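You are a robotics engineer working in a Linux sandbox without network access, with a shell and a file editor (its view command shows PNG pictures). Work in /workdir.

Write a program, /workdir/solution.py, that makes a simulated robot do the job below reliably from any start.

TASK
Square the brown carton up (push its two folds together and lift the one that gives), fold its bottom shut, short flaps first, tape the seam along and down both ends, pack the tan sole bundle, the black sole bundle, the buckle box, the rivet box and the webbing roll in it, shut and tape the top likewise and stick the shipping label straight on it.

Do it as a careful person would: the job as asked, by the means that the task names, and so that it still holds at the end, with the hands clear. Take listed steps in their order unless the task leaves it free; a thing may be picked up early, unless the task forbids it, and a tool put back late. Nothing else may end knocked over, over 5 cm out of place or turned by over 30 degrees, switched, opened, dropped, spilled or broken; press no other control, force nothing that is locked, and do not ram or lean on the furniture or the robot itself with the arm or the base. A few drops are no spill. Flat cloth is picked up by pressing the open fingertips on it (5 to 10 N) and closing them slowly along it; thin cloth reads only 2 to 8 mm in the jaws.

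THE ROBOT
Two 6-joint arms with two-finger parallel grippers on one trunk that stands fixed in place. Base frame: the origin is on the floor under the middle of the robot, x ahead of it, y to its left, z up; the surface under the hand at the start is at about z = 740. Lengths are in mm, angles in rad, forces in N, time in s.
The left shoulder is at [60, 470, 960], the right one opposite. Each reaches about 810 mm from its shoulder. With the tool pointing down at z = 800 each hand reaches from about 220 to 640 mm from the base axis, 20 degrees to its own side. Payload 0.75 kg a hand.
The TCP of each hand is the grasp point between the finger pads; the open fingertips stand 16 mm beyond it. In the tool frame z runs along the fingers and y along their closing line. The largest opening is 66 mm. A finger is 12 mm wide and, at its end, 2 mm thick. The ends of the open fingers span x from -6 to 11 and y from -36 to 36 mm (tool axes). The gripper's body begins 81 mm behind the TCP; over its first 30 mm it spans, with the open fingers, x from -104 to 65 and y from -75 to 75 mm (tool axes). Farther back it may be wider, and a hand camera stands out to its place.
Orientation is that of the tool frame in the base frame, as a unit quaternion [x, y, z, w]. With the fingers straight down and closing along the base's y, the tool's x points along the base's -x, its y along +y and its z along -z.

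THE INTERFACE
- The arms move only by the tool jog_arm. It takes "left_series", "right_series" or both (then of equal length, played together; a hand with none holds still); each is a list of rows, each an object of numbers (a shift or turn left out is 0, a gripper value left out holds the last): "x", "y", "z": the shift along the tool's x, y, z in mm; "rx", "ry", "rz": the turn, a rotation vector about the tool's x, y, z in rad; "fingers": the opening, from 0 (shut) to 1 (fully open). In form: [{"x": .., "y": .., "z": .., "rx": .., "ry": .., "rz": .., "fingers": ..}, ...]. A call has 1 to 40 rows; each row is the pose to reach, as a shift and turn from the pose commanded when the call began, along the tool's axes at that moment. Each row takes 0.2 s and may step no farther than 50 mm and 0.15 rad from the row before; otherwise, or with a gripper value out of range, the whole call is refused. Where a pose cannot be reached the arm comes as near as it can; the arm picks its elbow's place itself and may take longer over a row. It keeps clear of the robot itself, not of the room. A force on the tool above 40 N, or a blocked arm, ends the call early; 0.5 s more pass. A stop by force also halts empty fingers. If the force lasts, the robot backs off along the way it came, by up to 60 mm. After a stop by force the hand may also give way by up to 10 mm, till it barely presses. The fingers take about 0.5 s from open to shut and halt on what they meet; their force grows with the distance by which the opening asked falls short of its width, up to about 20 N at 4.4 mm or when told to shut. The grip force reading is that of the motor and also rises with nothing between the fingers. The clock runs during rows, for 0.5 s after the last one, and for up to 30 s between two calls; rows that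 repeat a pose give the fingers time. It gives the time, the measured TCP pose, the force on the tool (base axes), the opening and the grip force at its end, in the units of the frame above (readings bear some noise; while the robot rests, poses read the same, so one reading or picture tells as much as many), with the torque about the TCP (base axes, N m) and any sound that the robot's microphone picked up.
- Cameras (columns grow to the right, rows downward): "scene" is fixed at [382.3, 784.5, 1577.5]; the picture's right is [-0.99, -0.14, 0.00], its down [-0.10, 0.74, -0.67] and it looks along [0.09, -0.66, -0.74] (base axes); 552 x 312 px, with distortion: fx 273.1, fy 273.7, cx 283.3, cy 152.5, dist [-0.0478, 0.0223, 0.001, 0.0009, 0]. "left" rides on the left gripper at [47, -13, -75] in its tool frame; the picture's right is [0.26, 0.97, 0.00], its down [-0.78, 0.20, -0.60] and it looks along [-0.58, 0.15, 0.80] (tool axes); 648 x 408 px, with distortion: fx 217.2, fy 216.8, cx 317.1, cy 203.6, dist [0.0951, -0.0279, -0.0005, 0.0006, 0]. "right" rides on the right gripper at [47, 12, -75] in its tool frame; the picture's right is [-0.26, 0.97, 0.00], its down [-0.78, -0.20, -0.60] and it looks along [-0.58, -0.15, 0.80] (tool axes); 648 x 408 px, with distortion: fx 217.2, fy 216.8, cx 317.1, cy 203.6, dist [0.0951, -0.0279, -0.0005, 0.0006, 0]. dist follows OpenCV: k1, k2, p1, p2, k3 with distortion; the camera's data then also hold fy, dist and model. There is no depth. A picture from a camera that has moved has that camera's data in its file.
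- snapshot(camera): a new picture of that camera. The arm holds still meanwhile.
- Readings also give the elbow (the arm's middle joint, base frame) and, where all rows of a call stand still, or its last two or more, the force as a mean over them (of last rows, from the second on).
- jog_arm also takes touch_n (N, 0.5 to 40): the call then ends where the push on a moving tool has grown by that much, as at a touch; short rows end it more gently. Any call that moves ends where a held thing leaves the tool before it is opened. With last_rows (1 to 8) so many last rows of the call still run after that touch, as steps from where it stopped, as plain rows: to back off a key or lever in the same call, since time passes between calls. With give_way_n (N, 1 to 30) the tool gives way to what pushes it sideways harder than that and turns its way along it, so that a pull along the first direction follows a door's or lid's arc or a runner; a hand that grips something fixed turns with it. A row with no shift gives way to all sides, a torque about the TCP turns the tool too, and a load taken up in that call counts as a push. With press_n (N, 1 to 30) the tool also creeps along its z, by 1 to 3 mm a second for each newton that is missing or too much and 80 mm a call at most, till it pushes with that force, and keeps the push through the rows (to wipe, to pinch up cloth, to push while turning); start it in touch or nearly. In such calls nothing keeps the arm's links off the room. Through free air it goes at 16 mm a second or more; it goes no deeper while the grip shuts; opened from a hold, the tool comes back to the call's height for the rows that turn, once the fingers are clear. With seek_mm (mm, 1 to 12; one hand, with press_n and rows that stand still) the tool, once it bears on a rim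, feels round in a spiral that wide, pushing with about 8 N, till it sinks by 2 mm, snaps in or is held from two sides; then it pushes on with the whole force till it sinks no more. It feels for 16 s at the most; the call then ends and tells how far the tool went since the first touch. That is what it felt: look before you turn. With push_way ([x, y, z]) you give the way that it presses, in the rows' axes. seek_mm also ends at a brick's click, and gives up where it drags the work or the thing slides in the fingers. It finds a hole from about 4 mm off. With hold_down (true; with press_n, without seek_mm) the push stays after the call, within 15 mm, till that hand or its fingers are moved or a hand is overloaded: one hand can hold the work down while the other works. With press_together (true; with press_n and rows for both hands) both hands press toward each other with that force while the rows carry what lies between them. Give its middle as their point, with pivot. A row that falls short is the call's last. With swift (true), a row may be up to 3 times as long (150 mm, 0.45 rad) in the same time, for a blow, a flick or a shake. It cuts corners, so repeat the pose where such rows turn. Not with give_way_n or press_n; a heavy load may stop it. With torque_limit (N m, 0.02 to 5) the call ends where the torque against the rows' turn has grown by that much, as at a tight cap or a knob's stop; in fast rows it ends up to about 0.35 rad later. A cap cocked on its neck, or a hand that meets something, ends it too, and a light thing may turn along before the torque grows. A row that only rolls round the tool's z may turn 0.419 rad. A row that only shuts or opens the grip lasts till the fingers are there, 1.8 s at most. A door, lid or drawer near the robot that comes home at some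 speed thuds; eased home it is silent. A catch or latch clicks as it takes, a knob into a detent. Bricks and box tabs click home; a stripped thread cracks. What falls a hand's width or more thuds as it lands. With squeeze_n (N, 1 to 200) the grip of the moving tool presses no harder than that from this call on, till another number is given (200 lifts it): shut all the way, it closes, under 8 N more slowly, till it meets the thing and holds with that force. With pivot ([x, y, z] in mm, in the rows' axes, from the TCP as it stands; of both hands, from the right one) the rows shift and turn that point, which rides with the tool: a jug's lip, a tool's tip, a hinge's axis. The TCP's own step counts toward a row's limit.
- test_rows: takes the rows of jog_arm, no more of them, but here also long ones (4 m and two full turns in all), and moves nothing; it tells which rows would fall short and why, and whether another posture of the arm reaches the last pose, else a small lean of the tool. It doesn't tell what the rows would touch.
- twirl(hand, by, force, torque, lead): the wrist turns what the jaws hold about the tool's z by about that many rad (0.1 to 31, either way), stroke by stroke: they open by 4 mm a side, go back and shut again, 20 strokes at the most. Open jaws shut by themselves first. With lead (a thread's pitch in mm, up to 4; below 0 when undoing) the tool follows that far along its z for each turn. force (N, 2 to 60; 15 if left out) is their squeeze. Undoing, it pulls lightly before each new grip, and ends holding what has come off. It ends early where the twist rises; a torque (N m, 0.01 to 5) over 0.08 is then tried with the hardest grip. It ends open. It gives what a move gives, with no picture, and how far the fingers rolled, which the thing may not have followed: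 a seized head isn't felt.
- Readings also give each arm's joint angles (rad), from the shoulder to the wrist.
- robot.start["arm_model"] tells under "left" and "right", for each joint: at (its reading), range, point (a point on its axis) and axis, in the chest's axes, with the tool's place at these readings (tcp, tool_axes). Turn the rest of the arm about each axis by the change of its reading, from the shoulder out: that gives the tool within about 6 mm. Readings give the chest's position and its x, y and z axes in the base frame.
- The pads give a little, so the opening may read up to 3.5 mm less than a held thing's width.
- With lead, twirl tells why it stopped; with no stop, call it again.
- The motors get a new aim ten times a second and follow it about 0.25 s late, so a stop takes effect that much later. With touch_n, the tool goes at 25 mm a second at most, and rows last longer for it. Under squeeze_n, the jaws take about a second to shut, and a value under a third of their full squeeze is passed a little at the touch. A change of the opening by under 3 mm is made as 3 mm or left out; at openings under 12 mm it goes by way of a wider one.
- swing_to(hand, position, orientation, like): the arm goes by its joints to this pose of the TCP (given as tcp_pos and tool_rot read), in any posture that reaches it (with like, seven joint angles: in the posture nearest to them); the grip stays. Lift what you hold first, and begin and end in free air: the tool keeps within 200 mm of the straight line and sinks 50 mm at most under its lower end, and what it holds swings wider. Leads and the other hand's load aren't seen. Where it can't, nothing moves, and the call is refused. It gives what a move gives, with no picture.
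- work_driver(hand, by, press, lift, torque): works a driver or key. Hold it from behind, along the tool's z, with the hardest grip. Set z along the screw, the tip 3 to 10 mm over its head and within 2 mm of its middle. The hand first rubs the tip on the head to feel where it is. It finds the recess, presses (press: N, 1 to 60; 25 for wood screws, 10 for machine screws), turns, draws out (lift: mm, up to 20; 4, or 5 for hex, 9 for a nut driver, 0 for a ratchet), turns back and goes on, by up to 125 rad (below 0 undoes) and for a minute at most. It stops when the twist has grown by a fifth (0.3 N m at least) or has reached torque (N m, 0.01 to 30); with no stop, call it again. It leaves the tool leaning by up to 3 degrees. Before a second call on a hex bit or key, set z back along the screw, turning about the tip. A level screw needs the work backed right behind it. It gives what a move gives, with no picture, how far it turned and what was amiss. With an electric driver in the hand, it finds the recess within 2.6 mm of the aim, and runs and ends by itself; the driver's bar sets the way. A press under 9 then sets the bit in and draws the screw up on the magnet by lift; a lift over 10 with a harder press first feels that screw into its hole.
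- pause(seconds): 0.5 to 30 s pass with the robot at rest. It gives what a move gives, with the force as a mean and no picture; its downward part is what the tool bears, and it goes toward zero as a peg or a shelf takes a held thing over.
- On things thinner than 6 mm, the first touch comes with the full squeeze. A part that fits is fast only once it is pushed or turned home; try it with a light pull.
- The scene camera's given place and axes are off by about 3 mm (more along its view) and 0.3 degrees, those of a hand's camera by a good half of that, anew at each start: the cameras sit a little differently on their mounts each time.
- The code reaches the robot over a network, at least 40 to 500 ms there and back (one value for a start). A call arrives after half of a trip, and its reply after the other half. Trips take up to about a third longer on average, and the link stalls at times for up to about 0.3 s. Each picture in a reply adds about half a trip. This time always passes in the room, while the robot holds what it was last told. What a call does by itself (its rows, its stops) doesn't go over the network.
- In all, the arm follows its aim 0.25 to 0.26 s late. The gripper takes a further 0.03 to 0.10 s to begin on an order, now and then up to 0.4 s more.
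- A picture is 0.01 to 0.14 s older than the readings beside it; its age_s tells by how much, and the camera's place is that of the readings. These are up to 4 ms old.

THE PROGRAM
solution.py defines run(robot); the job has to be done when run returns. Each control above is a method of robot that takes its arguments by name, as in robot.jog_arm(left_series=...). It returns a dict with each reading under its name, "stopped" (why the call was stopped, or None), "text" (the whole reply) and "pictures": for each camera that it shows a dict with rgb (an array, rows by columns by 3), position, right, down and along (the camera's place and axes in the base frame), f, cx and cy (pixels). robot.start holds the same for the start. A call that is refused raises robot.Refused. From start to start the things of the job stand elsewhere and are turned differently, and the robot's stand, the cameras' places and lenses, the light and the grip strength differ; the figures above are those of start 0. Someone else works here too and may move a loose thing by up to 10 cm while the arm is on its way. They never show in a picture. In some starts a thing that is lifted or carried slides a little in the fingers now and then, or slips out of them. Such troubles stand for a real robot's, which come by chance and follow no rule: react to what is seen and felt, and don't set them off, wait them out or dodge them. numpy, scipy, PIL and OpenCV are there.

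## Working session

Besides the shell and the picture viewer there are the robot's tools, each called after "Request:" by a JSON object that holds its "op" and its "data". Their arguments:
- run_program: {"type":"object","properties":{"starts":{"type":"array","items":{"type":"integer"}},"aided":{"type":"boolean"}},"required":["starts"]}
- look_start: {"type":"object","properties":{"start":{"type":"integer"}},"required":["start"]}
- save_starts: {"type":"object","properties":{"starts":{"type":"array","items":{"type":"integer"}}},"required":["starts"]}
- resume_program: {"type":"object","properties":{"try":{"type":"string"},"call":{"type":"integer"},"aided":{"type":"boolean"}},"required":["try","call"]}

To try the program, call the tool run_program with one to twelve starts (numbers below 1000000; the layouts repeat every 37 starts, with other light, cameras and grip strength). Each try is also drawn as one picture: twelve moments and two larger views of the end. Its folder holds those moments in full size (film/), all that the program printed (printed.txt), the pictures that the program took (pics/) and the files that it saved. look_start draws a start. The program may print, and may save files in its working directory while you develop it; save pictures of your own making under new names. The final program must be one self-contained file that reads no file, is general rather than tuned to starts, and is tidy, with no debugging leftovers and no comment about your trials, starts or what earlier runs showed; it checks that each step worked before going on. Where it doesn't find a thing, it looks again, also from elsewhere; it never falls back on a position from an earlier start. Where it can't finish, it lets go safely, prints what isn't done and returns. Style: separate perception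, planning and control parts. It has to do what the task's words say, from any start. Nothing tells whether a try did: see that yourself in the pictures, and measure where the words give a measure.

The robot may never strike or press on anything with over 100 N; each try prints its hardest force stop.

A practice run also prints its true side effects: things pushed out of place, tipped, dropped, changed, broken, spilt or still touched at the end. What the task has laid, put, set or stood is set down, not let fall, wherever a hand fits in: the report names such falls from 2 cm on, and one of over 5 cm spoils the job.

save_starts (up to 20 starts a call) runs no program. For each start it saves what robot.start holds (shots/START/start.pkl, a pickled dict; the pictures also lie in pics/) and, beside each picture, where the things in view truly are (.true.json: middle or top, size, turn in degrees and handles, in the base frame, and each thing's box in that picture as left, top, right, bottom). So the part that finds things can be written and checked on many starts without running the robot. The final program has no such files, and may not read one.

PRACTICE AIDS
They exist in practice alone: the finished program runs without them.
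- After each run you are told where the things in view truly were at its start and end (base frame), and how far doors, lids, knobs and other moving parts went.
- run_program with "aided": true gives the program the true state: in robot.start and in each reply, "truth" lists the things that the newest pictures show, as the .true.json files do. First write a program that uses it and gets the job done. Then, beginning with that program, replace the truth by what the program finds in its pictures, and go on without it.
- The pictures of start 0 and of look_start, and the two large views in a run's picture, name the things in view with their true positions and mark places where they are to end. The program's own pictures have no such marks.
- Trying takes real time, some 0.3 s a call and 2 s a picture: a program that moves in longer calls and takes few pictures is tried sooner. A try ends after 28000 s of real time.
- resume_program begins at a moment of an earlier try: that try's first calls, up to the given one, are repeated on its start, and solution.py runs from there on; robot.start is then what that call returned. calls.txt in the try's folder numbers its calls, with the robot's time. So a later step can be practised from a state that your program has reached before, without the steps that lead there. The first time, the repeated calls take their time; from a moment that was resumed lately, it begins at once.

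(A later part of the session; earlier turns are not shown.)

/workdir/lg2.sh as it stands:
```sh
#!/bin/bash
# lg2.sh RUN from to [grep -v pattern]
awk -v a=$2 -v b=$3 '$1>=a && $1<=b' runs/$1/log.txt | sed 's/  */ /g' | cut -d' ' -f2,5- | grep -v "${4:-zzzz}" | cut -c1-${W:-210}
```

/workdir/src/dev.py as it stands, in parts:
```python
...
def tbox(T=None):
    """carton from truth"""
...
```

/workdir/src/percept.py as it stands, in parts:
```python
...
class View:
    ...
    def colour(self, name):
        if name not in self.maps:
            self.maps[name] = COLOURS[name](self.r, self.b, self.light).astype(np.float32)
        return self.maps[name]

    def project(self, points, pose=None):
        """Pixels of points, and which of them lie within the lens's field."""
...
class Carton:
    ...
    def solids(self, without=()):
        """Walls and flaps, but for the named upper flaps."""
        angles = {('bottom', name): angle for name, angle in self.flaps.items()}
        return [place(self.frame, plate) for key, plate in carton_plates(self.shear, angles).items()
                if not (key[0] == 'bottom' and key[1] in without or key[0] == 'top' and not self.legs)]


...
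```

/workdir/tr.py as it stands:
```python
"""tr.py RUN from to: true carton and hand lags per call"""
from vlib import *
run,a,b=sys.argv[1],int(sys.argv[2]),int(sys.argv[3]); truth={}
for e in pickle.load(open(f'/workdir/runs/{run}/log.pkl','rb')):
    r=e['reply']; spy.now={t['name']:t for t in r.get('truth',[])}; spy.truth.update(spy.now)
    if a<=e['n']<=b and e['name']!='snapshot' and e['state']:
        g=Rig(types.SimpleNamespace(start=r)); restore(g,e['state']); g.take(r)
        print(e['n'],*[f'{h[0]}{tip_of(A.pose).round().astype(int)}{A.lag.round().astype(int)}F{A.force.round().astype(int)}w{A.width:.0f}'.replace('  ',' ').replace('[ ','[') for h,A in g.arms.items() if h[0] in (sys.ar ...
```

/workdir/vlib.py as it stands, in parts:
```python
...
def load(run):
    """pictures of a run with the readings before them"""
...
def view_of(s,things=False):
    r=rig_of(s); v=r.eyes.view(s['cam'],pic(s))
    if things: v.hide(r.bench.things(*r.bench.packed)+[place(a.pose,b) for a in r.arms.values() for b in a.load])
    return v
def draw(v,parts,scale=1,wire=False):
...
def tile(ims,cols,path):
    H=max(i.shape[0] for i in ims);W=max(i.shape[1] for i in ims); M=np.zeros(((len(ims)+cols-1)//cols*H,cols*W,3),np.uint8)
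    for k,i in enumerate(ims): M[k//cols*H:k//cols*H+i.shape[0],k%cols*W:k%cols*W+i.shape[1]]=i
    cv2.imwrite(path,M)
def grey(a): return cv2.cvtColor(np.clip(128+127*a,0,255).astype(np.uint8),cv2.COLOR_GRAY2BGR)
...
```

Request:
{"op": "run_program", "data": {"starts": [79,96,102,93,104,57], "aided": true}}

```text
start 79: the program ran to its end; ended at 1393 s after 762 calls; force stops 0; side effects: none; picture: runs/082_start79/film.png
truly, at the start (base frame, mm): tan sole bundle middle [433.0, -285.0, 768.0], turned -100.0 degrees; brown carton inside top [401.0, 59.0, 823.0], turned -106.0 degrees; black sole bundle middle [412.0, -373.0, 768.0], turned -100.0 degrees; buckle box middle [585.0, -313.0, 767.0], turned -107.0 degrees; rivet box middle [567.0, -389.0, 765.0], turned -107.0 degrees; webbing roll middle [534.0, -466.0, 761.0], turned -103.0 degrees; shipping label middle [525.0, 410.0, 824.0], turned -90.0 degrees; sample board middle [479.0, -373.0, 744.0], turned -103.0 degrees; brown carton right top flap middle [475.0, -160.0, 745.0], turned to -0.0 degrees (shut 90.0, open 0.0); brown carton right wall middle [391.0, -136.0, 745.0], turned to 2.0 degrees (shut 90.0, open 0.0); brown carton back top flap middle [487.0, -132.0, 751.0], turned to 0.0 degrees (shut 90.0, open 0.0); brown carton back wall middle [399.0, -107.0, 751.0], turned to 178.0 degrees (shut 90.0, open 0.0); brown carton left bottom flap middle [368.0, 100.0, 748.0], turned to 0.0 degrees (shut 90.0, open 0.0); brown carton front bottom flap middle [356.0, 72.0, 742.0], turned to 0.0 degrees (shut 90.0, open 0.0); brown carton back bottom flap middle [312.0, -81.0, 751.0], turned to 0.0 degrees (shut 90.0, open 0.0); brown carton left wall middle [452.0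, 76.0, 748.0], turned to 2.0 degrees (shut 90.0, open 0.0)
truly, at the end (base frame, mm): brown carton middle [443.0, -71.0, 792.0], turned -131.0 degrees; shipping label middle [349.0, 6.0, 845.0], turned -43.0 degrees; red tape gun middle [463.0, 268.0, 778.0], turned 2.0 degrees; tape and label board middle [460.0, 335.0, 744.0], turned -90.0 degrees; sample board middle [479.0, -373.0, 744.0], turned -103.0 degrees; label feeder middle [551.0, 410.0, 786.0], turned -90.0 degrees; brown carton right top flap middle [335.0, -71.0, 839.0], turned to 90.0 degrees (shut 90.0, open 0.0); brown carton right wall middle [308.0, -101.0, 792.0], turned to 90.1 degrees (shut 90.0, open 0.0); brown carton front top flap middle [412.0, -44.0, 843.0], turned to 90.3 degrees (shut 90.0, open 0.0); brown carton left top flap middle [428.0, 37.0, 839.0], turned to 90.0 degrees (shut 90.0, open 0.0); brown carton back top flap middle [351.0, 10.0, 843.0], turned to 90.2 degrees (shut 90.0, open 0.0); brown carton left wall middle [455.0, 67.0, 792.0], turned to 90.1 degrees (shut 90.0, open 0.0); brown carton back wall middle [320.0, 37.0, 792.0], turned to 89.9 degrees (shut 90.0, open 0.0)
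truly, parts that move: brown carton right top flap turns from 90 (shut) to 0 (open) degrees: -0 at the start, -0 to 136.8 on the way, 90 at the end; brown carton right wall turns from 90 (shut) to 0 (open) degrees: 2 at the start, 2 to 93.9 on the way, 90.1 at the end; brown carton back top flap turns from 90 (shut) to 0 (open) degrees: 0 at the start, -75.5 to 90.3 on the way, 90.2 at the end; brown carton back wall turns from 90 (shut) to 0 (open) degrees: 178 at the start, 45 to 178 on the way, 89.9 at the end; brown carton left bottom flap turns from 90 (shut) to 0 (open) degrees: 0 at the start, 0 to 134.8 on the way, 89.8 at the end; brown carton front bottom flap turns from 90 (shut) to 0 (open) degrees: 0 at the start, -1 to 90.3 on the way, 90.1 at the end; brown carton back bottom flap turns from 90 (shut) to 0 (open) degrees: 0 at the start, -5.4 to 90.3 on the way, 90 at the end; brown carton left wall turns from 90 (shut) to 0 (open) degrees: 2 at the start, 2 to 135 on the way, 90.1 at the end
465 Trouble: the fingers have missed the webbing roll
760 finished

start 96: the program ran to its end; ended at 1218 s after 662 calls; force stops 2, the hardest at 41 N; side effects: none; picture: runs/082_start96/film.png
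truly, at the start (base frame, mm): tan sole bundle middle [381.0, -439.0, 768.0], turned -4.0 degrees; brown carton inside top [439.0, 65.0, 823.0], turned -96.0 degrees; black sole bundle middle [470.0, -449.0, 768.0], turned -4.0 degrees; buckle box middle [391.0, -284.0, 767.0], turned -11.0 degrees; rivet box middle [469.0, -293.0, 765.0], turned -11.0 degrees; webbing roll middle [549.0, -317.0, 761.0], turned -7.0 degrees; shipping label middle [575.0, 410.0, 824.0], turned -90.0 degrees; brown carton left bottom flap middle [400.0, 100.0, 748.0], turned to 0.0 degrees (shut 90.0, open 0.0); brown carton front bottom flap middle [393.0, 70.0, 742.0], turned to 0.0 degrees (shut 90.0, open 0.0); sample board middle [463.0, -383.0, 744.0], turned -7.0 degrees; brown carton left wall middle [487.0, 90.0, 748.0], turned to 2.0 degrees (shut 90.0, open 0.0); brown carton back bottom flap middle [375.0, -89.0, 751.0], turned to 0.0 degrees (shut 90.0, open 0.0); brown carton right bottom flap middle [376.0, -119.0, 745.0], turned to -0.0 degrees (shut 90.0, open 0.0); brown carton back wall middle [466.0, -99.0, 751.0], turned to 178.0 degrees (shut 90.0, open 0.0); brown carton right wall middle [463.0, -129.0, 745.0], turned to 2.0 degrees (shut 90.0, open 0.0); red tape gun middle [504.0, 260.0, 778.0], turned 0.0 degrees
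truly, at the end (base frame, mm): brown carton middle [463.0, -87.0, 792.0], turned -101.0 degrees; tan sole bundle middle [401.0, -20.0, 766.0], turned -87.0 degrees; black sole bundle middle [386.0, -139.0, 766.0], turned -102.0 degrees; webbing roll middle [423.0, -77.0, 792.0], turned -13.0 degrees; shipping label middle [575.0, 410.0, 824.0], turned -90.0 degrees; brown carton right top flap middle [372.0, -138.0, 840.0], turned to 88.5 degrees (shut 90.0, open 0.0); brown carton right wall middle [362.0, -177.0, 792.0], turned to 92.3 degrees (shut 90.0, open 0.0); sample board middle [463.0, -383.0, 744.0], turned -7.0 degrees; brown carton front top flap middle [441.0, -82.0, 877.0], turned to 33.7 degrees (shut 90.0, open 0.0); red tape gun middle [508.0, 265.0, 778.0], turned 0.0 degrees; tape and label board middle [510.0, 335.0, 744.0], turned -90.0 degrees; brown carton back top flap middle [311.0, -50.0, 883.0], turned to 10.0 degrees (shut 90.0, open 0.0); label feeder middle [601.0, 410.0, 786.0], turned -90.0 degrees; brown carton back wall middle [304.0, -49.0, 792.0], turned to 87.7 degrees (shut 90.0, open 0.0); brown carton left wall middle [405.0, 42.0, 792.0], turned to 92.3 degrees (shut 90.0, open 0.0); brown carton left top flap middle [396.0, 2.0, 841.0], turned to 87.8 degrees (shut 90.0, open 0.0)
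truly, parts that move: brown carton left bottom flap turns from 90 (shut) to 0 (open) degrees: 0 at the start, 0 to 138 on the way, 89.7 at the end; brown carton front bottom flap turns from 90 (shut) to 0 (open) degrees: 0 at the start, 0 to 90.3 on the way, 90 at the end; brown carton left wall turns from 90 (shut) to 0 (open) degrees: 2 at the start, 2 to 135 on the way, 92.3 at the end; brown carton back bottom flap turns from 90 (shut) to 0 (open) degrees: 0 at the start, -5.7 to 90.3 on the way, 90 at the end; brown carton right bottom flap turns from 90 (shut) to 0 (open) degrees: -0 at the start, -0 to 140 on the way, 89.7 at the end; brown carton back wall turns from 90 (shut) to 0 (open) degrees: 178 at the start, 45 to 178 on the way, 87.7 at the end; brown carton right wall turns from 90 (shut) to 0 (open) degrees: 2 at the start, 2 to 92.6 on the way, 92.3 at the end; brown carton left top flap turns from 90 (shut) to 0 (open) degrees: 0 at the start, 0 to 136 on the way, 87.8 at the end
598 Trouble: a move was stopped: stopped in row 6 (right hand): the force on the tool passed its limit at 41 N (the readings are from after the stop); the commanded pose is now the measured one
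638 Trouble: a move was stopped: stopped in row 6 (right hand): the force on the tool passed its limit at 41 N (the readings are from after the stop); the commanded pose is now the measured one
645 Trouble: a move was stopped: stopped in row 4 (right hand): the held thing left the tool; the commanded pose is now the measured one
655 Trouble: the right hand has no room at [ 367. -193.  841.]
660 GAVE UP shutting the top

start 102: the program ran to its end; ended at 741 s after 394 calls; force stops 0; side effects: none; picture: runs/082_start102/film.png
truly, at the start (base frame, mm): tan sole bundle middle [426.0, -172.0, 768.0], turned -84.0 degrees; brown carton inside top [395.0, 150.0, 823.0], turned -90.0 degrees; black sole bundle middle [431.0, -262.0, 768.0], turned -84.0 degrees; buckle box middle [581.0, -157.0, 767.0], turned -91.0 degrees; rivet box middle [585.0, -234.0, 765.0], turned -91.0 degrees; webbing roll middle [574.0, -318.0, 761.0], turned -87.0 degrees; shipping label middle [517.0, 510.0, 824.0], turned -86.0 degrees; brown carton left bottom flap middle [353.0, 180.0, 748.0], turned to 0.0 degrees (shut 90.0, open 0.0); brown carton front bottom flap middle [349.0, 150.0, 742.0], turned to 0.0 degrees (shut 90.0, open 0.0); brown carton left wall middle [440.0, 180.0, 748.0], turned to 2.0 degrees (shut 90.0, open 0.0); brown carton back bottom flap middle [349.0, -10.0, 751.0], turned to 0.0 degrees (shut 90.0, open 0.0); brown carton back wall middle [440.0, -10.0, 751.0], turned to 178.0 degrees (shut 90.0, open 0.0); brown carton left top flap middle [527.0, 180.0, 748.0], turned to 0.0 degrees (shut 90.0, open 0.0); brown carton front top flap middle [531.0, 150.0, 742.0], turned to 0.0 degrees (shut 90.0, open 0.0); red tape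 gun middle [455.0, 356.0, 778.0], turned 4.0 degrees; brown carton back top flap middle [531.0, -10.0, 751.0], turned to 0.0 degrees (shut 90.0, open 0.0)
truly, at the end (base frame, mm): brown carton middle [462.0, 4.0, 792.0], turned -89.0 degrees; tan sole bundle middle [427.0, -188.0, 768.0], turned -87.0 degrees; brown carton inside top [380.0, 2.0, 748.0], turned -89.0 degrees; black sole bundle middle [432.0, -265.0, 768.0], turned -83.0 degrees; buckle box middle [580.0, -158.0, 767.0], turned -90.0 degrees; rivet box middle [585.0, -236.0, 765.0], turned -90.0 degrees; webbing roll middle [575.0, -320.0, 761.0], turned -86.0 degrees; shipping label middle [517.0, 510.0, 824.0], turned -86.0 degrees; red tape gun middle [459.0, 359.0, 778.0], turned 4.0 degrees; brown carton left top flap middle [377.0, 114.0, 880.0], turned to 0.0 degrees (shut 90.0, open 0.0); brown carton right top flap middle [383.0, -109.0, 880.0], turned to 1.3 degrees (shut 90.0, open 0.0); tape and label board middle [457.0, 431.0, 744.0], turned -86.0 degrees; label feeder middle [543.0, 512.0, 786.0], turned -86.0 degrees; brown carton left wall middle [377.0, 114.0, 792.0], turned to 89.9 degrees (shut 90.0, open 0.0); sample board middle [495.0, -247.0, 744.0], turned -86.0 degrees; brown carton right wall middle [382.0, -110.0, 792.0], turned to 89.9 degrees (shut 90.0, open 0.0)
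truly, parts that move: brown carton left bottom flap turns from 90 (shut) to 0 (open) degrees: 0 at the start, 0 to 138.2 on the way, 89.9 at the end; brown carton front bottom flap turns from 90 (shut) to 0 (open) degrees: 0 at the start, -0.3 to 90.3 on the way, 90.2 at the end; brown carton left wall turns from 90 (shut) to 0 (open) degrees: 2 at the start, 2 to 135 on the way, 89.9 at the end; brown carton back bottom flap turns from 90 (shut) to 0 (open) degrees: 0 at the start, -5 to 90.3 on the way, 90.2 at the end; brown carton back wall turns from 90 (shut) to 0 (open) degrees: 178 at the start, 45 to 178 on the way, 90.1 at the end; brown carton left top flap turns from 90 (shut) to 0 (open) degrees: 0 at the start, 0 to 0 on the way, 0 at the end; brown carton front top flap turns from 90 (shut) to 0 (open) degrees: 0 at the start, -75.3 to 0.9 on the way, -41.1 at the end; brown carton back top flap turns from 90 (shut) to 0 (open) degrees: 0 at the start, -75.1 to 2.4 on the way, -41 at the end
324 Trouble: the hands have no room to bend the flaps
354 Trouble: the hand has no room to take the tan sole bundle
365 Trouble: the hand has no room to take the tan sole bundle
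376 Trouble: the hand has no room to take the tan sole bundle
387 Trouble: the hand has no room to take the tan sole bundle
392 GAVE UP packing the goods

start 93: the program ran to its end; ended at 875 s after 460 calls; force stops 0; side effects: none; picture: runs/082_start93/film.png
truly, at the start (base frame, mm): tan sole bundle middle [345.0, -328.0, 768.0], turned -83.0 degrees; brown carton inside top [325.0, 5.0, 823.0], turned -91.0 degrees; black sole bundle middle [351.0, -418.0, 768.0], turned -83.0 degrees; buckle box middle [499.0, -310.0, 767.0], turned -90.0 degrees; rivet box middle [504.0, -388.0, 765.0], turned -90.0 degrees; webbing roll middle [495.0, -471.0, 761.0], turned -86.0 degrees; shipping label middle [485.0, 355.0, 824.0], turned -91.0 degrees; brown carton left wall middle [370.0, 34.0, 748.0], turned to 2.0 degrees (shut 90.0, open 0.0); brown carton left bottom flap middle [283.0, 35.0, 748.0], turned to 0.0 degrees (shut 90.0, open 0.0); brown carton front bottom flap middle [279.0, 5.0, 742.0], turned to 0.0 degrees (shut 90.0, open 0.0); brown carton left top flap middle [458.0, 34.0, 748.0], turned to 0.0 degrees (shut 90.0, open 0.0); brown carton front top flap middle [461.0, 3.0, 742.0], turned to 0.0 degrees (shut 90.0, open 0.0); red tape gun middle [411.0, 206.0, 778.0], turned -1.0 degrees; brown carton back wall middle [368.0, -156.0, 751.0], turned to 178.0 degrees (shut 90.0, open 0.0); brown carton back bottom flap middle [277.0, -155.0, 751.0], turned to 0.0 degrees (shut 90.0, open 0.0); brown carton back top flap middle [460.0, -156.0, 751.0], turned to 0.0 degrees (shut 90.0, open 0.0)
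truly, at the end (base frame, mm): brown carton middle [461.0, -49.0, 792.0], turned -90.0 degrees; tan sole bundle middle [345.0, -329.0, 768.0], turned -83.0 degrees; brown carton inside top [379.0, -50.0, 748.0], turned -90.0 degrees; black sole bundle middle [351.0, -418.0, 768.0], turned -83.0 degrees; buckle box middle [499.0, -310.0, 767.0], turned -90.0 degrees; rivet box middle [504.0, -388.0, 765.0], turned -90.0 degrees; webbing roll middle [495.0, -471.0, 761.0], turned -86.0 degrees; shipping label middle [485.0, 355.0, 824.0], turned -91.0 degrees; brown carton right top flap middle [380.0, -158.0, 880.0], turned to 0.6 degrees (shut 90.0, open 0.0); sample board middle [415.0, -399.0, 744.0], turned -86.0 degrees; label feeder middle [511.0, 354.0, 786.0], turned -91.0 degrees; tape and label board middle [419.0, 281.0, 744.0], turned -91.0 degrees; red tape gun middle [418.0, 212.0, 778.0], turned 2.0 degrees; brown carton right wall middle [380.0, -158.0, 792.0], turned to 92.3 degrees (shut 90.0, open 0.0); brown carton left top flap middle [378.0, 65.0, 880.0], turned to 0.0 degrees (shut 90.0, open 0.0); brown carton back top flap middle [269.0, -44.0, 872.0], turned to -44.3 degrees (shut 90.0, open 0.0)
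truly, parts that move: brown carton left wall turns from 90 (shut) to 0 (open) degrees: 2 at the start, 2 to 135 on the way, 92.3 at the end; brown carton left bottom flap turns from 90 (shut) to 0 (open) degrees: 0 at the start, 0 to 134.8 on the way, 89.9 at the end; brown carton front bottom flap turns from 90 (shut) to 0 (open) degrees: 0 at the start, -1.7 to 90.3 on the way, 90.2 at the end; brown carton left top flap turns from 90 (shut) to 0 (open) degrees: 0 at the start, 0 to 0 on the way, 0 at the end; brown carton front top flap turns from 90 (shut) to 0 (open) degrees: 0 at the start, -75.8 to 2 on the way, -41.4 at the end; brown carton back wall turns from 90 (shut) to 0 (open) degrees: 178 at the start, 45 to 178 on the way, 87.7 at the end; brown carton back bottom flap turns from 90 (shut) to 0 (open) degrees: 0 at the start, -5.9 to 90.3 on the way, 90.2 at the end; brown carton back top flap turns from 90 (shut) to 0 (open) degrees: 0 at the start, -80.8 to 0.8 on the way, -44.3 at the end
423 Trouble: the long flaps have sprung back
433 Trouble: the hands have no room to bend the flaps
443 Trouble: the hands have no room to bend the flaps
453 Trouble: the hands have no room to bend the flaps
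458 GAVE UP opening the top wide

start 104: the program ran to its end; ended at 1295 s after 719 calls; force stops 0; side effects: none; picture: runs/082_start104/film.png
truly, at the start (base frame, mm): brown carton middle [411.0, 9.0, 742.0], turned -86.0 degrees; tan sole bundle middle [404.0, -336.0, 768.0], turned -91.0 degrees; brown carton inside top [366.0, 6.0, 823.0], turned -86.0 degrees; black sole bundle middle [398.0, -426.0, 768.0], turned -91.0 degrees; buckle box middle [559.0, -338.0, 767.0], turned -98.0 degrees; rivet box middle [554.0, -416.0, 765.0], turned -98.0 degrees; webbing roll middle [533.0, -498.0, 761.0], turned -94.0 degrees; shipping label middle [525.0, 360.0, 824.0], turned -90.0 degrees; brown carton left bottom flap middle [321.0, 33.0, 748.0], turned to 0.0 degrees (shut 90.0, open 0.0); brown carton front bottom flap middle [320.0, 2.0, 742.0], turned to 0.0 degrees (shut 90.0, open 0.0); brown carton left wall middle [409.0, 39.0, 748.0], turned to 2.0 degrees (shut 90.0, open 0.0); sample board middle [464.0, -415.0, 744.0], turned -94.0 degrees; brown carton back bottom flap middle [331.0, -157.0, 751.0], turned to 0.0 degrees (shut 90.0, open 0.0); brown carton left top flap middle [496.0, 45.0, 748.0], turned to 0.0 degrees (shut 90.0, open 0.0); brown carton right wall middle [425.0, -181.0, 745.0], turned to 2.0 degrees (shut 90.0, open 0.0); red tape gun middle [454.0, 210.0, 778.0], turned 0.0 degrees
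truly, at the end (base frame, mm): brown carton middle [454.0, -100.0, 792.0], turned -130.0 degrees; shipping label middle [359.0, -24.0, 845.0], turned -43.0 degrees; sample board middle [464.0, -415.0, 744.0], turned -94.0 degrees; label feeder middle [551.0, 360.0, 786.0], turned -90.0 degrees; tape and label board middle [460.0, 285.0, 744.0], turned -90.0 degrees; brown carton right top flap middle [346.0, -103.0, 839.0], turned to 90.0 degrees (shut 90.0, open 0.0); red tape gun middle [461.0, 208.0, 778.0], turned 0.0 degrees; brown carton right wall middle [319.0, -134.0, 792.0], turned to 89.9 degrees (shut 90.0, open 0.0); brown carton front top flap middle [423.0, -74.0, 843.0], turned to 90.3 degrees (shut 90.0, open 0.0); brown carton back top flap middle [359.0, -22.0, 843.0], turned to 90.2 degrees (shut 90.0, open 0.0); brown carton left top flap middle [437.0, 7.0, 839.0], turned to 90.0 degrees (shut 90.0, open 0.0)
truly, parts that move: brown carton left bottom flap turns from 90 (shut) to 0 (open) degrees: 0 at the start, 0 to 129.6 on the way, 89.8 at the end; brown carton front bottom flap turns from 90 (shut) to 0 (open) degrees: 0 at the start, -0.7 to 90.3 on the way, 90 at the end; brown carton left wall turns from 90 (shut) to 0 (open) degrees: 2 at the start, 2 to 135 on the way, 89.9 at the end; brown carton back bottom flap turns from 90 (shut) to 0 (open) degrees: 0 at the start, -5.6 to 90.3 on the way, 90 at the end; brown carton left top flap turns from 90 (shut) to 0 (open) degrees: 0 at the start, 0 to 135.2 on the way, 90 at the end; brown carton right wall turns from 90 (shut) to 0 (open) degrees: 2 at the start, 2 to 93.6 on the way, 89.9 at the end; brown carton right bottom flap turns from 90 (shut) to 0 (open) degrees: -0 at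 the start, -0 to 141 on the way, 89.7 at the end; brown carton back wall turns from 90 (shut) to 0 (open) degrees: 178 at the start, 45 to 178 on the way, 90.1 at the end
717 finished

start 57: the program ran to its end; ended at 1466 s after 822 calls; force stops 0; side effects: none; picture: runs/082_start57/film.png
truly, at the start (base frame, mm): brown carton middle [378.0, 49.0, 742.0], turned -87.0 degrees; tan sole bundle middle [359.0, -280.0, 768.0], turned -82.0 degrees; brown carton inside top [333.0, 46.0, 823.0], turned -87.0 degrees; black sole bundle middle [367.0, -369.0, 768.0], turned -82.0 degrees; buckle box middle [513.0, -259.0, 767.0], turned -89.0 degrees; rivet box middle [519.0, -336.0, 765.0], turned -89.0 degrees; webbing roll middle [512.0, -420.0, 761.0], turned -85.0 degrees; shipping label middle [503.0, 410.0, 824.0], turned -92.0 degrees; brown carton back wall middle [387.0, -111.0, 751.0], turned to 178.0 degrees (shut 90.0, open 0.0); brown carton back bottom flap middle [296.0, -117.0, 751.0], turned to 0.0 degrees (shut 90.0, open 0.0); brown carton left bottom flap middle [288.0, 73.0, 748.0], turned to 0.0 degrees (shut 90.0, open 0.0); sample board middle [430.0, -349.0, 744.0], turned -85.0 degrees; brown carton back top flap middle [478.0, -105.0, 751.0], turned to 0.0 degrees (shut 90.0, open 0.0); brown carton front bottom flap middle [286.0, 43.0, 742.0], turned to 0.0 degrees (shut 90.0, open 0.0); brown carton left wall middle [376.0, 79.0, 748.0], turned to 2.0 degrees (shut 90.0, open 0.0); brown carton left top flap middle [463.0, 84.0, 748.0], turned to 0.0 degrees (shut 90.0, open 0.0)
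truly, at the end (base frame, mm): brown carton middle [443.0, -75.0, 792.0], turned -131.0 degrees; shipping label middle [351.0, 2.0, 845.0], turned -44.0 degrees; red tape gun middle [434.0, 266.0, 778.0], turned 1.0 degrees; sample board middle [430.0, -348.0, 744.0], turned -85.0 degrees; tape and label board middle [436.0, 337.0, 744.0], turned -92.0 degrees; label feeder middle [529.0, 409.0, 786.0], turned -92.0 degrees; brown carton right top flap middle [337.0, -75.0, 839.0], turned to 90.0 degrees (shut 90.0, open 0.0); brown carton right wall middle [310.0, -105.0, 792.0], turned to 91.2 degrees (shut 90.0, open 0.0); brown carton front top flap middle [413.0, -48.0, 843.0], turned to 90.3 degrees (shut 90.0, open 0.0); brown carton left top flap middle [428.0, 35.0, 839.0], turned to 90.0 degrees (shut 90.0, open 0.0); brown carton back top flap middle [352.0, 8.0, 843.0], turned to 90.2 degrees (shut 90.0, open 0.0); brown carton left wall middle [455.0, 65.0, 792.0], turned to 91.2 degrees (shut 90.0, open 0.0); brown carton back wall middle [321.0, 35.0, 792.0], turned to 88.8 degrees (shut 90.0, open 0.0)
truly, parts that move: brown carton back wall turns from 90 (shut) to 0 (open) degrees: 178 at the start, 45 to 178 on the way, 88.8 at the end; brown carton back bottom flap turns from 90 (shut) to 0 (open) degrees: 0 at the start, -6 to 90.3 on the way, 90 at the end; brown carton left bottom flap turns from 90 (shut) to 0 (open) degrees: 0 at the start, -0.4 to 134.8 on the way, 89.8 at the end; brown carton back top flap turns from 90 (shut) to 0 (open) degrees: 0 at the start, -75.5 to 90.3 on the way, 90.2 at the end; brown carton front bottom flap turns from 90 (shut) to 0 (open) degrees: 0 at the start, -0.6 to 90.3 on the way, 89.9 at the end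; brown carton left wall turns from 90 (shut) to 0 (open) degrees: 2 at the start, 2 to 135 on the way, 91.2 at the end; brown carton left top flap turns from 90 (shut) to 0 (open) degrees: 0 at the start, 0 to 133.9 on the way, 90 at the end; brown carton right wall turns from 90 (shut) to 0 (open) degrees: 2 at the start, 2 to 92.3 on the way, 91.2 at the end
377 Trouble: the fingers have missed the tan sole bundle
820 finished
```

```bash
cd /workdir && W=230 ./lg2.sh 082_start96 520 612 'share\|refine'; python3 tr.py 082_start96 590 599
```

```text
520 SEEN U 380,-40 h83.8 sh91 f-4 l2 b-5 r-1 (0.83) TRUE U 379,-39 h83.8 sh91 f-5 l0 b-5 r0
520 > fold_short_flap right
527 grip l tip[302 26 893] lag[ 1 -1 1] F[-2 5 0] w2
532 held U 383,-39 h84.7 sh91 f-5 l0 b-5 r135 l tip[304 25 893] lag[ 3 -2 0] F[0 1 0] w2 r tip[ 330 -110 808] lag[-1 -7 -5] F[-2 2 6] w0
534 grip l tip[303 25 893] lag[ 2 -3 0] F[-2 1 1] w18
535 done U 382,-39 h84.3 sh91 f-5 l0 b-5 r78
541 SEEN U 382,-40 h84.2 sh91 f-4 l1 b-5 r73 (0.77) TRUE U 382,-40 h84.4 sh91 f-5 l0 b-5 r78
541 > fold_short_flap left
550 grip r tip[291 -90 894] lag[0 3 1] F[-1 -3 1] w2
557 held U 385,-42 h82.9 sh91 f-4 l136 b-5 r78 l tip[349 37 806] lag[ 0 6 -6] F[-1 -3 8] w0 r tip[293 -91 893] lag[2 2 1] F[ 0 -1 0] w2
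559 grip r tip[292 -88 894] lag[1 4 2] F[ 0 -1 0] w18
560 done U 385,-41 h83.1 sh91 f-4 l78 b-4 r78
566 SEEN U 385,-42 h83.3 sh91 f-4 l73 b-5 r73 (0.79) TRUE U 385,-41 h83.1 sh91 f-4 l78 b-4 r78
566 > fold_long_flaps U 385,-18 h44.2 sh91 f60 l60 b60 r60
566 longs left [50, 35] (24.0, 0, -1)
574 grip l tip[480 21 890] lag[ 1 -4 2] F[-3 2 1] w2
587 grip r tip[ 291 -108 890] lag[0 1 1] F[-2 -3 2] w2
594 held U 384,-18 h44.4 sh91 f37 l89 b69 r88 l tip[465 7 859] lag[-3 -1 1] F[-1 -2 2] w2 r tip[292 -35 881] lag[ 0 -1 2] F[-1 1 3] w2
596 grip l tip[473 0 874] lag[-2 -1 -1] F[-3 0 1] w22
598 !! stops so far: 1, the hardest at 41 N / stopped in row 6 (right hand): the force on the tool passed its limit at 41 N (the readings are from after the stop); the commanded pose is now the measured one
598 TROUBLE a move was stopped: stopped in row 6 (right hand): the force on the tool passed its limit at 41 N (the readings are from after the stop); the commanded pose is now the measured one ['fold_shut', 'take_to_taping', 'fold
598 > recover
600 grip r tip[314 -36 904] lag[2 1 4] F[ 0 1 -2] w20
602 grip l tip[492 44 892] lag[ 8 8 -1] F[-1 1 0] w38
603 done U 401,-14 h64.0 sh89 f9 l83 b31 r87
609 SEEN U 401,-15 h64.5 sh89 f9 l85 b31 r85 (0.73) TRUE U 401,-14 h64.0 sh89 f9 l83 b31 r87
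609 > fold_long_flaps U 385,-18 h44.2 sh89 f60 l60 b60 r60
609 longs left [50, 35] None
590 l[472  0 887][-2 -2 3]F[-7 1 -1]w2 r[280 -22 898][-1 0 1]F[0 -3 -2]w2 U 384,-19 h44.3 sh91 f16 l87 b45 r86 tilt2 up10
591 l[472  0 875][-2 -2 1]F[-2 -1 2]w2 r[281 -22 890][0 0 3]F[1 0 2]w2 U 384,-18 h44.1 sh91 f15 l87 b47 r86
592 l[472  0 875][-2 -2 1]F[-1 -1 2]w2 r[293 -34 881][0 0 2]F[-1 0 3]w2 U 384,-18 h44.1 sh91 f37 l87 b47 r86
593 l[465  7 860][-3 -1 1]F[1 -2 3]w2 r[292 -35 881][0 -1 2]F[0 1 3]w2 U 384,-18 h44.4 sh91 f37 l89 b69 r88
594 l[465  7 859][-3 -1 1]F[-1 -2 2]w2 r[292 -35 881][0 -1 2]F[-1 1 3]w2 U 384,-18 h44.4 sh91 f37 l89 b69 r88
595 l[472  0 874][-3 -1 -1]F[-6 4 1]w2 r[293 -35 881][1 -1 2]F[0 1 4]w2 U 384,-18 h44.6 sh91 f38 l87 b46 r86
596 l[473  0 874][-2 -1 -1]F[-3 0 1]w22 r[293 -35 881][1 -1 2]F[-1 0 4]w2 U 384,-18 h44.5 sh91 f38 l86 b37 r86
597 l[483 36 888][0 0 -5]F[6 -4 -2]w22 r[293 -35 881][1 -1 2]F[-1 0 4]w2 U 384,-17 h45.3 sh91 f38 l87 b40 r87
598 l[494 44 892][10 8 -1]F[2 -1 0]w22 r[313 -37 900][11 6 39]F[2 1 2]w4 U 385,-0 h49.5 sh89 f44 l88 b44 r88 tilt11 up15
599 l[494 44 892][10 8 -1]F[2 -1 0]w22 r[313 -37 899][0 0 -1]F[0 1 -3]w3 U 385,0 h49.5 sh89 f44 l88 b41 r88 tilt11 up15
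```

```bash
cd /workdir && W=230 ./lg2.sh 082_start102 295 356 'share\|  grip'; echo; W=230 ./lg2.sh 082_start93 365 435 'share\|  grip'
```

```text
295 grip l tip[428 337 767] lag[1 1 1] F[ 0 -1 -3] w46
296 done L 370,15 h47.4 sh90 f90 l90 b90 r90
302 SEEN L 370,14 h47.7 sh89 f86 l90 b89 r90 (0.88) TRUE L 370,15 h47.3 sh90 f90 l90 b90 r90
302 tape 1.0 0.9 0.6 0.6 0.7 0.7 0.7 0.7 0.7 0.7 0.7 0.7 0.7 0.3 0.3
302 tape 1.0 0.9 0.6 0.6 0.7 0.7 0.7 0.7 0.7 0.7 0.7 0.7 0.7 0.3 0.3
302 == 4 turning the carton over
302 > flip
302 flip to U 380,5 h90.0 sh90 f0 l0 b0 r0 {'left': ('left', 1, -1, (15, -40), 0), 'right': ('right', 1, -1, (25, -35), -8)} 0.60
319 done U 380,5 h92.4 sh90 f1 l0 b-0 r1
324 SEEN U 380,1 h92.1 sh91 f1 l40 b80 r1 (0.67) TRUE U 380,4 h92.4 sh90 f1 l0 b-0 r1
324 == 5 opening the top wide
324 > bend (-80,)
324 TROUBLE the hands have no room to bend the flaps ['open_wide', 'bend', 'choose_both']
324 > recover
326 grip r tip[ 315 -228 930] lag[1 1 1] F[ 3 2 -2] w66
328 grip l tip[416 235 948] lag[-1 1 1] F[-3 0 0] w66
329 done U 380,4 h92.4 sh90 f1 l0 b-0 r1
334 SEEN U 380,2 h92.3 sh91 f1 l50 b0 r1 (0.72) TRUE U 380,4 h92.4 sh90 f1 l0 b-0 r1
334 > bend (-80,)
345 held U 381,-1 h90.5 sh90 f-75 l0 b-75 r1 l tip[528 -5 862] lag[-10 -9 -2] F[-8 1 6] w36 r tip[231 -2 863] lag[ 9 -3 0] F[4 0 6] w36
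346 done U 380,2 h91.4 sh90 f-41 l0 b-41 r1
353 SEEN U 380,-0 h91.6 sh91 f-40 l50 b-41 r-1 (0.72) TRUE U 380,2 h91.3 sh90 f-41 l0 b-41 r1
353 == 6 packing the goods
354 > pick_up right tan sole bundle
354 TROUBLE the hand has no room to take the tan sole bundle ['pack', 'pick_up', 'home_in']
354 > recover
356 grip r tip[ 313 -231 929] lag[0 0 0] F[ 2 1 -1] w66

365 SEEN L 377,-40 h46.4 sh92 f86 l90 b89 r90 (0.88) TRUE L 377,-43 h45.5 sh92 f90 l90 b90 r90
365 tape 0.9 0.9 0.5 0.6 0.7 0.7 0.7 0.7 0.7 0.7 0.7 0.7 0.7 0.3 0.3
365 tape 0.9 0.9 0.5 0.6 0.7 0.7 0.7 0.7 0.7 0.7 0.7 0.7 0.7 0.3 0.3
365 == 4 turning the carton over
365 > flip
365 flip to U 380,-45 h90.0 sh90 f0 l0 b0 r0 {'left': ('left', -1, 1, (35, -40), 0), 'right': ('right', -1, 1, (35, -40), -8)} 0.29
365 flip to U 380,-45 h90.0 sh90 f0 l0 b0 r0 {'left': ('left', -1, 1, (35, -40), 0), 'right': ('right', -1, 1, (35, -40), -8)} 0.29
365 flip to U 420,-45 h90.0 sh90 f0 l0 b0 r0 {'left': ('left', -1, 1, (35, -40), -8), 'right': ('right', -1, 1, (35, -40), -8)} 0.31
365 flip to U 380,-45 h102.0 sh90 f0 l0 b0 r0 {'left': ('left', -1, 1, (35, -40), 0), 'right': ('right', -1, 1, (35, -40), 0)} 0.31
365 flip to U 420,-45 h102.0 sh90 f0 l0 b0 r0 {'left': ('left', -1, 1, (35, -40), 0), 'right': ('right', -1, 1, (35, -40), 0)} 0.31
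365 flip to U 380,-45 h114.0 sh90 f0 l0 b0 r0 {'left': ('left', -1, 1, (35, -40), 0), 'right': ('right', -1, 1, (35, -40), 8)} 0.31
365 flip to U 420,-45 h114.0 sh90 f0 l0 b0 r0 {'left': ('left', -1, 1, (35, -40), 0), 'right': ('right', -1, 1, (25, -35), 8)} 0.31
381 done U 418,-52 h92.8 sh88 f1 l0 b-0 r1
386 SEEN U 418,-48 h93.1 sh88 f0 l1 b-1 r-2 (0.77) TRUE U 418,-52 h92.8 sh88 f1 l0 b-0 r1
386 == 5 opening the top wide
386 > stand_carton U 380,-45 h90.0 sh90 f0 l0 b0 r0
386 grip right [ 0. 0.4 -0.9] [ 0. -7. 59.] [ 0. -0.9 -0.4] ease 1.00
393 grip r tip[337 -49 886] lag[ 1 1 -1] F[-1 -2 2] w2
397 grip r tip[297 -43 887] lag[-1 -1 2] F[1 1 2] w29
398 done U 379,-49 h89.4 sh88 f-0 l0 b-0 r1
404 SEEN U 379,-46 h89.8 sh88 f-0 l2 b-0 r0 (0.74) TRUE U 379,-49 h89.4 sh88 f-0 l0 b-0 r1
404 > bend (-80,)
415 held U 381,-43 h91.0 sh88 f-81 l0 b-76 r1 l tip[227 -47 859] lag[ 6 3 -4] F[2 1 5] w36 r tip[533 -34 865] lag[-4 8 1] F[-6 -1 5] w36
416 done U 379,-46 h90.5 sh88 f-44 l0 b-41 r1
423 SEEN U 380,-43 h91.2 sh88 f60 l3 b-40 r-1 (0.68) TRUE U 379,-47 h90.6 sh88 f-44 l0 b-41 r1
423 TROUBLE the long flaps have sprung back ['open_wide']
423 > recover
425 grip r tip[ 312 -280 927] lag[-1 0 -2] F[0 0 2] w66
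427 grip l tip[415 184 944] lag[ 0 0 -3] F[ 2 -2 -1] w66
428 done U 379,-47 h90.6 sh88 f-44 l0 b-41 r1
433 SEEN U 380,-43 h91.1 sh88 f60 l1 b-41 r-4 (0.67) TRUE U 379,-47 h90.6 sh88 f-44 l0 b-41 r1
433 > bend (-80,)
433 TROUBLE the hands have no room to bend the flaps ['open_wide', 'bend', 'choose_both']
433 > recover
435 grip r tip[ 313 -277 930] lag[0 0 1] F[ 2 -1 -2] w66
```

```bash
cd /workdir && cat > t18.py <<'E'
"""t18.py RUN call ...: inspect pictures with card colour and true outline"""
from vlib import *
ims=[]
for run,n in zip(sys.argv[1::2],map(int,sys.argv[2::2])):
    S=[s for s in load(run) if n-2<=s['n']<=n]
    for s in S:
        v=view_of(s,True); c=tbox(S[-1]['truth']); px=v.project(np.concatenate(c.solids()))[0]; lo=np.maximum(px.min(0)-25,0).astype(int); hi=(px.max(0)+25).astype(int)
        a=draw(v,[('card',c.solids())]); b=grey(2*v.colour('card')-1); b[v.hidden>0]=(120,60,60)
        for im in (a,b):
            im=im[lo[1]:hi[1],lo[0]:hi[0]]; k=200/max(im.shape[:2]); ims.append(cv2.resize(im,None,fx=k,fy=k,interpolation=cv2.INTER_AREA if k<1 else cv2.INTER_LINEAR))
tile(ims,6,'v/a.png')
E
python3 t18.py 082_start102 324 082_start102 353 082_start93 423
```

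```text
(no output)
```

View /workdir/v/a.png

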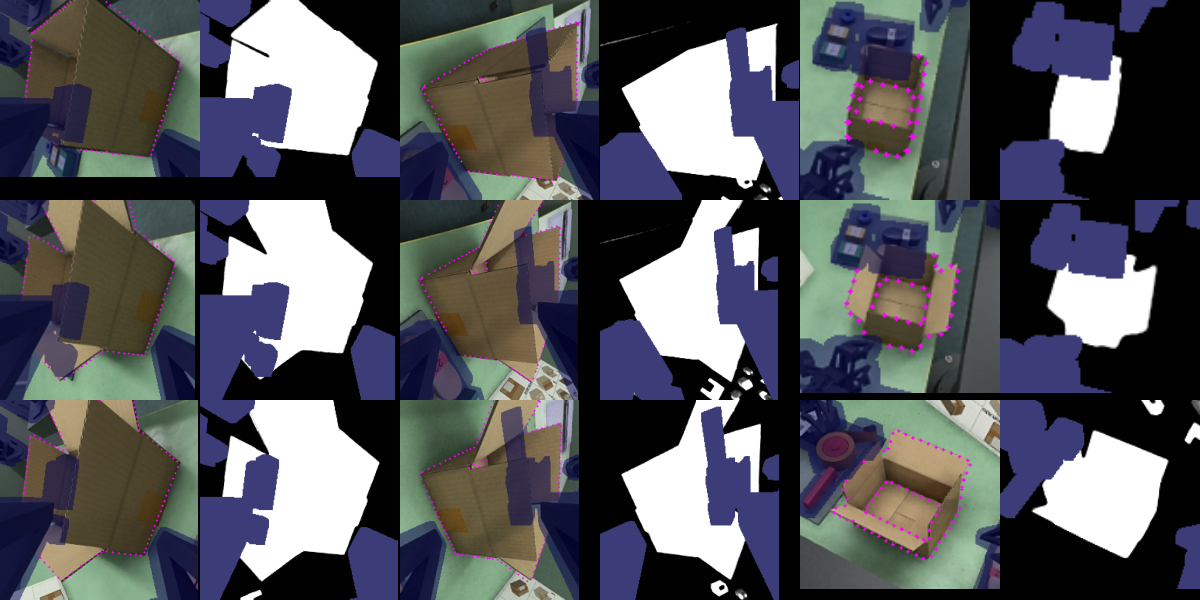

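```bash
cd /workdir && W=200 ./lg2.sh 082_start79 450 480 'share'; echo; W=200 ./lg2.sh 082_start57 362 392 'share'; for s in 79 104 57; do echo; grep ' > \|==' runs/082_start$s/log.txt | awk '{printf "%s:%s ", $1, ($4==">" ? $5 : "=="$5)}'; done
```

```text
453 MOVED rivet box [ -5. -1. -17.] [336.0, -46.0, 760.0] -93.0 0
453 grip r tip[343 -44 777] lag[0 0 1] F[2 1 3] w55
454 done U 379,-40 h88.3 sh90 f-41 l-0 b-41 r0
455 in rivet box True ([336.0, -46.0, 760.0], 0)
455 > pick_up right webbing roll
459 refine webbing roll [6, 0, 0, 0] from [6, 0, 0, 0]
461 refine webbing roll [6, 1, 0, 0] from [6, 0, 0, 0]
464 MOVED webbing roll [-10. -15. 0.] [524.0, -481.0, 761.0] -105.0 0
465 grip r tip[ 544 -454 759] lag[-1 2 -2] F[-3 -1 2] w0
465 TROUBLE the fingers have missed the webbing roll ['pack', 'pick_up']
465 > recover
467 grip r tip[ 543 -455 757] lag[-1 2 -4] F[4 1 0] w16
469 grip l tip[ 330 379 1049] lag[ 0 -1 -1] F[-2 1 -1] w66
470 done U 379,-40 h88.3 sh90 f-41 l-0 b-41 r0
475 SEEN U 384,-42 h88.4 sh91 f-40 l-2 b-39 r0 (0.76) TRUE U 378,-40 h88.2 sh90 f-41 l-0 b-41 r0
476 > pick_up right webbing roll
479 refine webbing roll none from [17, 16, 0, 0]
479 > look_for webbing roll

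365 SEEN U 386,-41 h90.9 sh90 f-41 l-5 b-42 r-2 (0.80) TRUE U 384,-41 h90.4 sh90 f-41 l0 b-41 r1
365 == 6 packing the goods
366 > pick_up right tan sole bundle
369 refine tan sole bundle [3, -1, 0, 0] from [3, -1, 0, 0]
371 refine tan sole bundle [3, 0, 0, 0] from [3, 3, 0, 0]
372 MOVED tan sole bundle [ 1. -26. 0.] [360.0, -310.0, 768.0] -83.0 0
373 MOVED tan sole bundle [ 0. 0. -5.] [360.0, -310.0, 763.0] -83.0 0
377 grip r tip[ 365 -290 780] lag[ 3 -6 6] F[-2 -7 22] w0
377 TROUBLE the fingers have missed the tan sole bundle ['pack', 'pick_up']
377 > recover
379 grip r tip[ 366 -287 779] lag[ 4 -3 5] F[-6 -7 23] w17
380 MOVED tan sole bundle [0. 0. 5.] [361.0, -306.0, 768.0] -83.0 0
381 grip l tip[ 329 380 1047] lag[-1 0 -3] F[-2 1 0] w66
382 done U 384,-41 h90.4 sh90 f-41 l0 b-41 r1
387 SEEN U 385,-41 h91.0 sh90 f-41 l-2 b-42 r-3 (0.81) TRUE U 384,-41 h90.4 sh90 f-41 l0 b-41 r1
388 > pick_up right tan sole bundle
391 refine tan sole bundle none from [1, 22, 0, 1]
391 > look_for tan sole bundle

0:==0 32:==1 32:shift_flat 60:open_tube 101:stand_carton 119:==2 119:fold_short_flap 139:fold_short_flap 162:fold_long_flaps 209:==3 209:bend 228:pick_up 280:put_back 294:==4 294:flip 316:==5 316:stand_carton 337:bend 356:==6 357:pick_up 368:put_in 380:pick_up 386:look_for 400:put_in 411:pick_up 421:put_in 432:pick_up 442:put_in 455:pick_up 465:recover 476:pick_up 479:look_for 491:put_in 502:==7 507:bend 529:fold_short_flap 549:fold_short_flap 576:fold_long_flaps 623:==8 623:bend 642:pick_up 696:put_back 712:==9 712:peel_label 723:lay_label 741:wipe_label 
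0:==0 32:==1 32:shift_flat 61:open_tube 101:stand_carton 119:==2 119:fold_short_flap 140:fold_short_flap 166:fold_long_flaps 210:==3 210:bend 229:pick_up 282:put_back 299:==4 299:flip 320:==5 320:stand_carton 340:bend 357:==6 358:pick_up 369:put_in 381:pick_up 393:put_in 405:pick_up 416:put_in 426:pick_up 438:put_in 449:pick_up 460:put_in 471:==7 476:bend 499:fold_short_flap 521:fold_short_flap 542:fold_long_flaps 587:==8 587:bend 606:pick_up 658:put_back 673:==9 673:peel_label 683:lay_label 698:wipe_label 
0:==0 32:look_for 34:==1 34:shift_flat 63:open_tube 105:stand_carton 124:==2 124:fold_short_flap 145:fold_short_flap 169:fold_long_flaps 218:==3 218:bend 237:pick_up 289:put_back 303:==4 303:flip 325:==5 325:stand_carton 346:bend 365:==6 366:pick_up 377:recover 388:pick_up 391:look_for 403:put_in 415:pick_up 426:put_in 437:pick_up 441:look_for 450:look_for 468:put_in 479:pick_up 490:put_in 503:pick_up 514:put_in 526:==7 531:bend 554:fold_short_flap 576:fold_short_flap 600:fold_long_flaps 646:==8 646:fold_long_flaps 685:bend 704:pick_up 756:put_back 772:==9 772:peel_label 783:lay_label 801:wipe_label 
```

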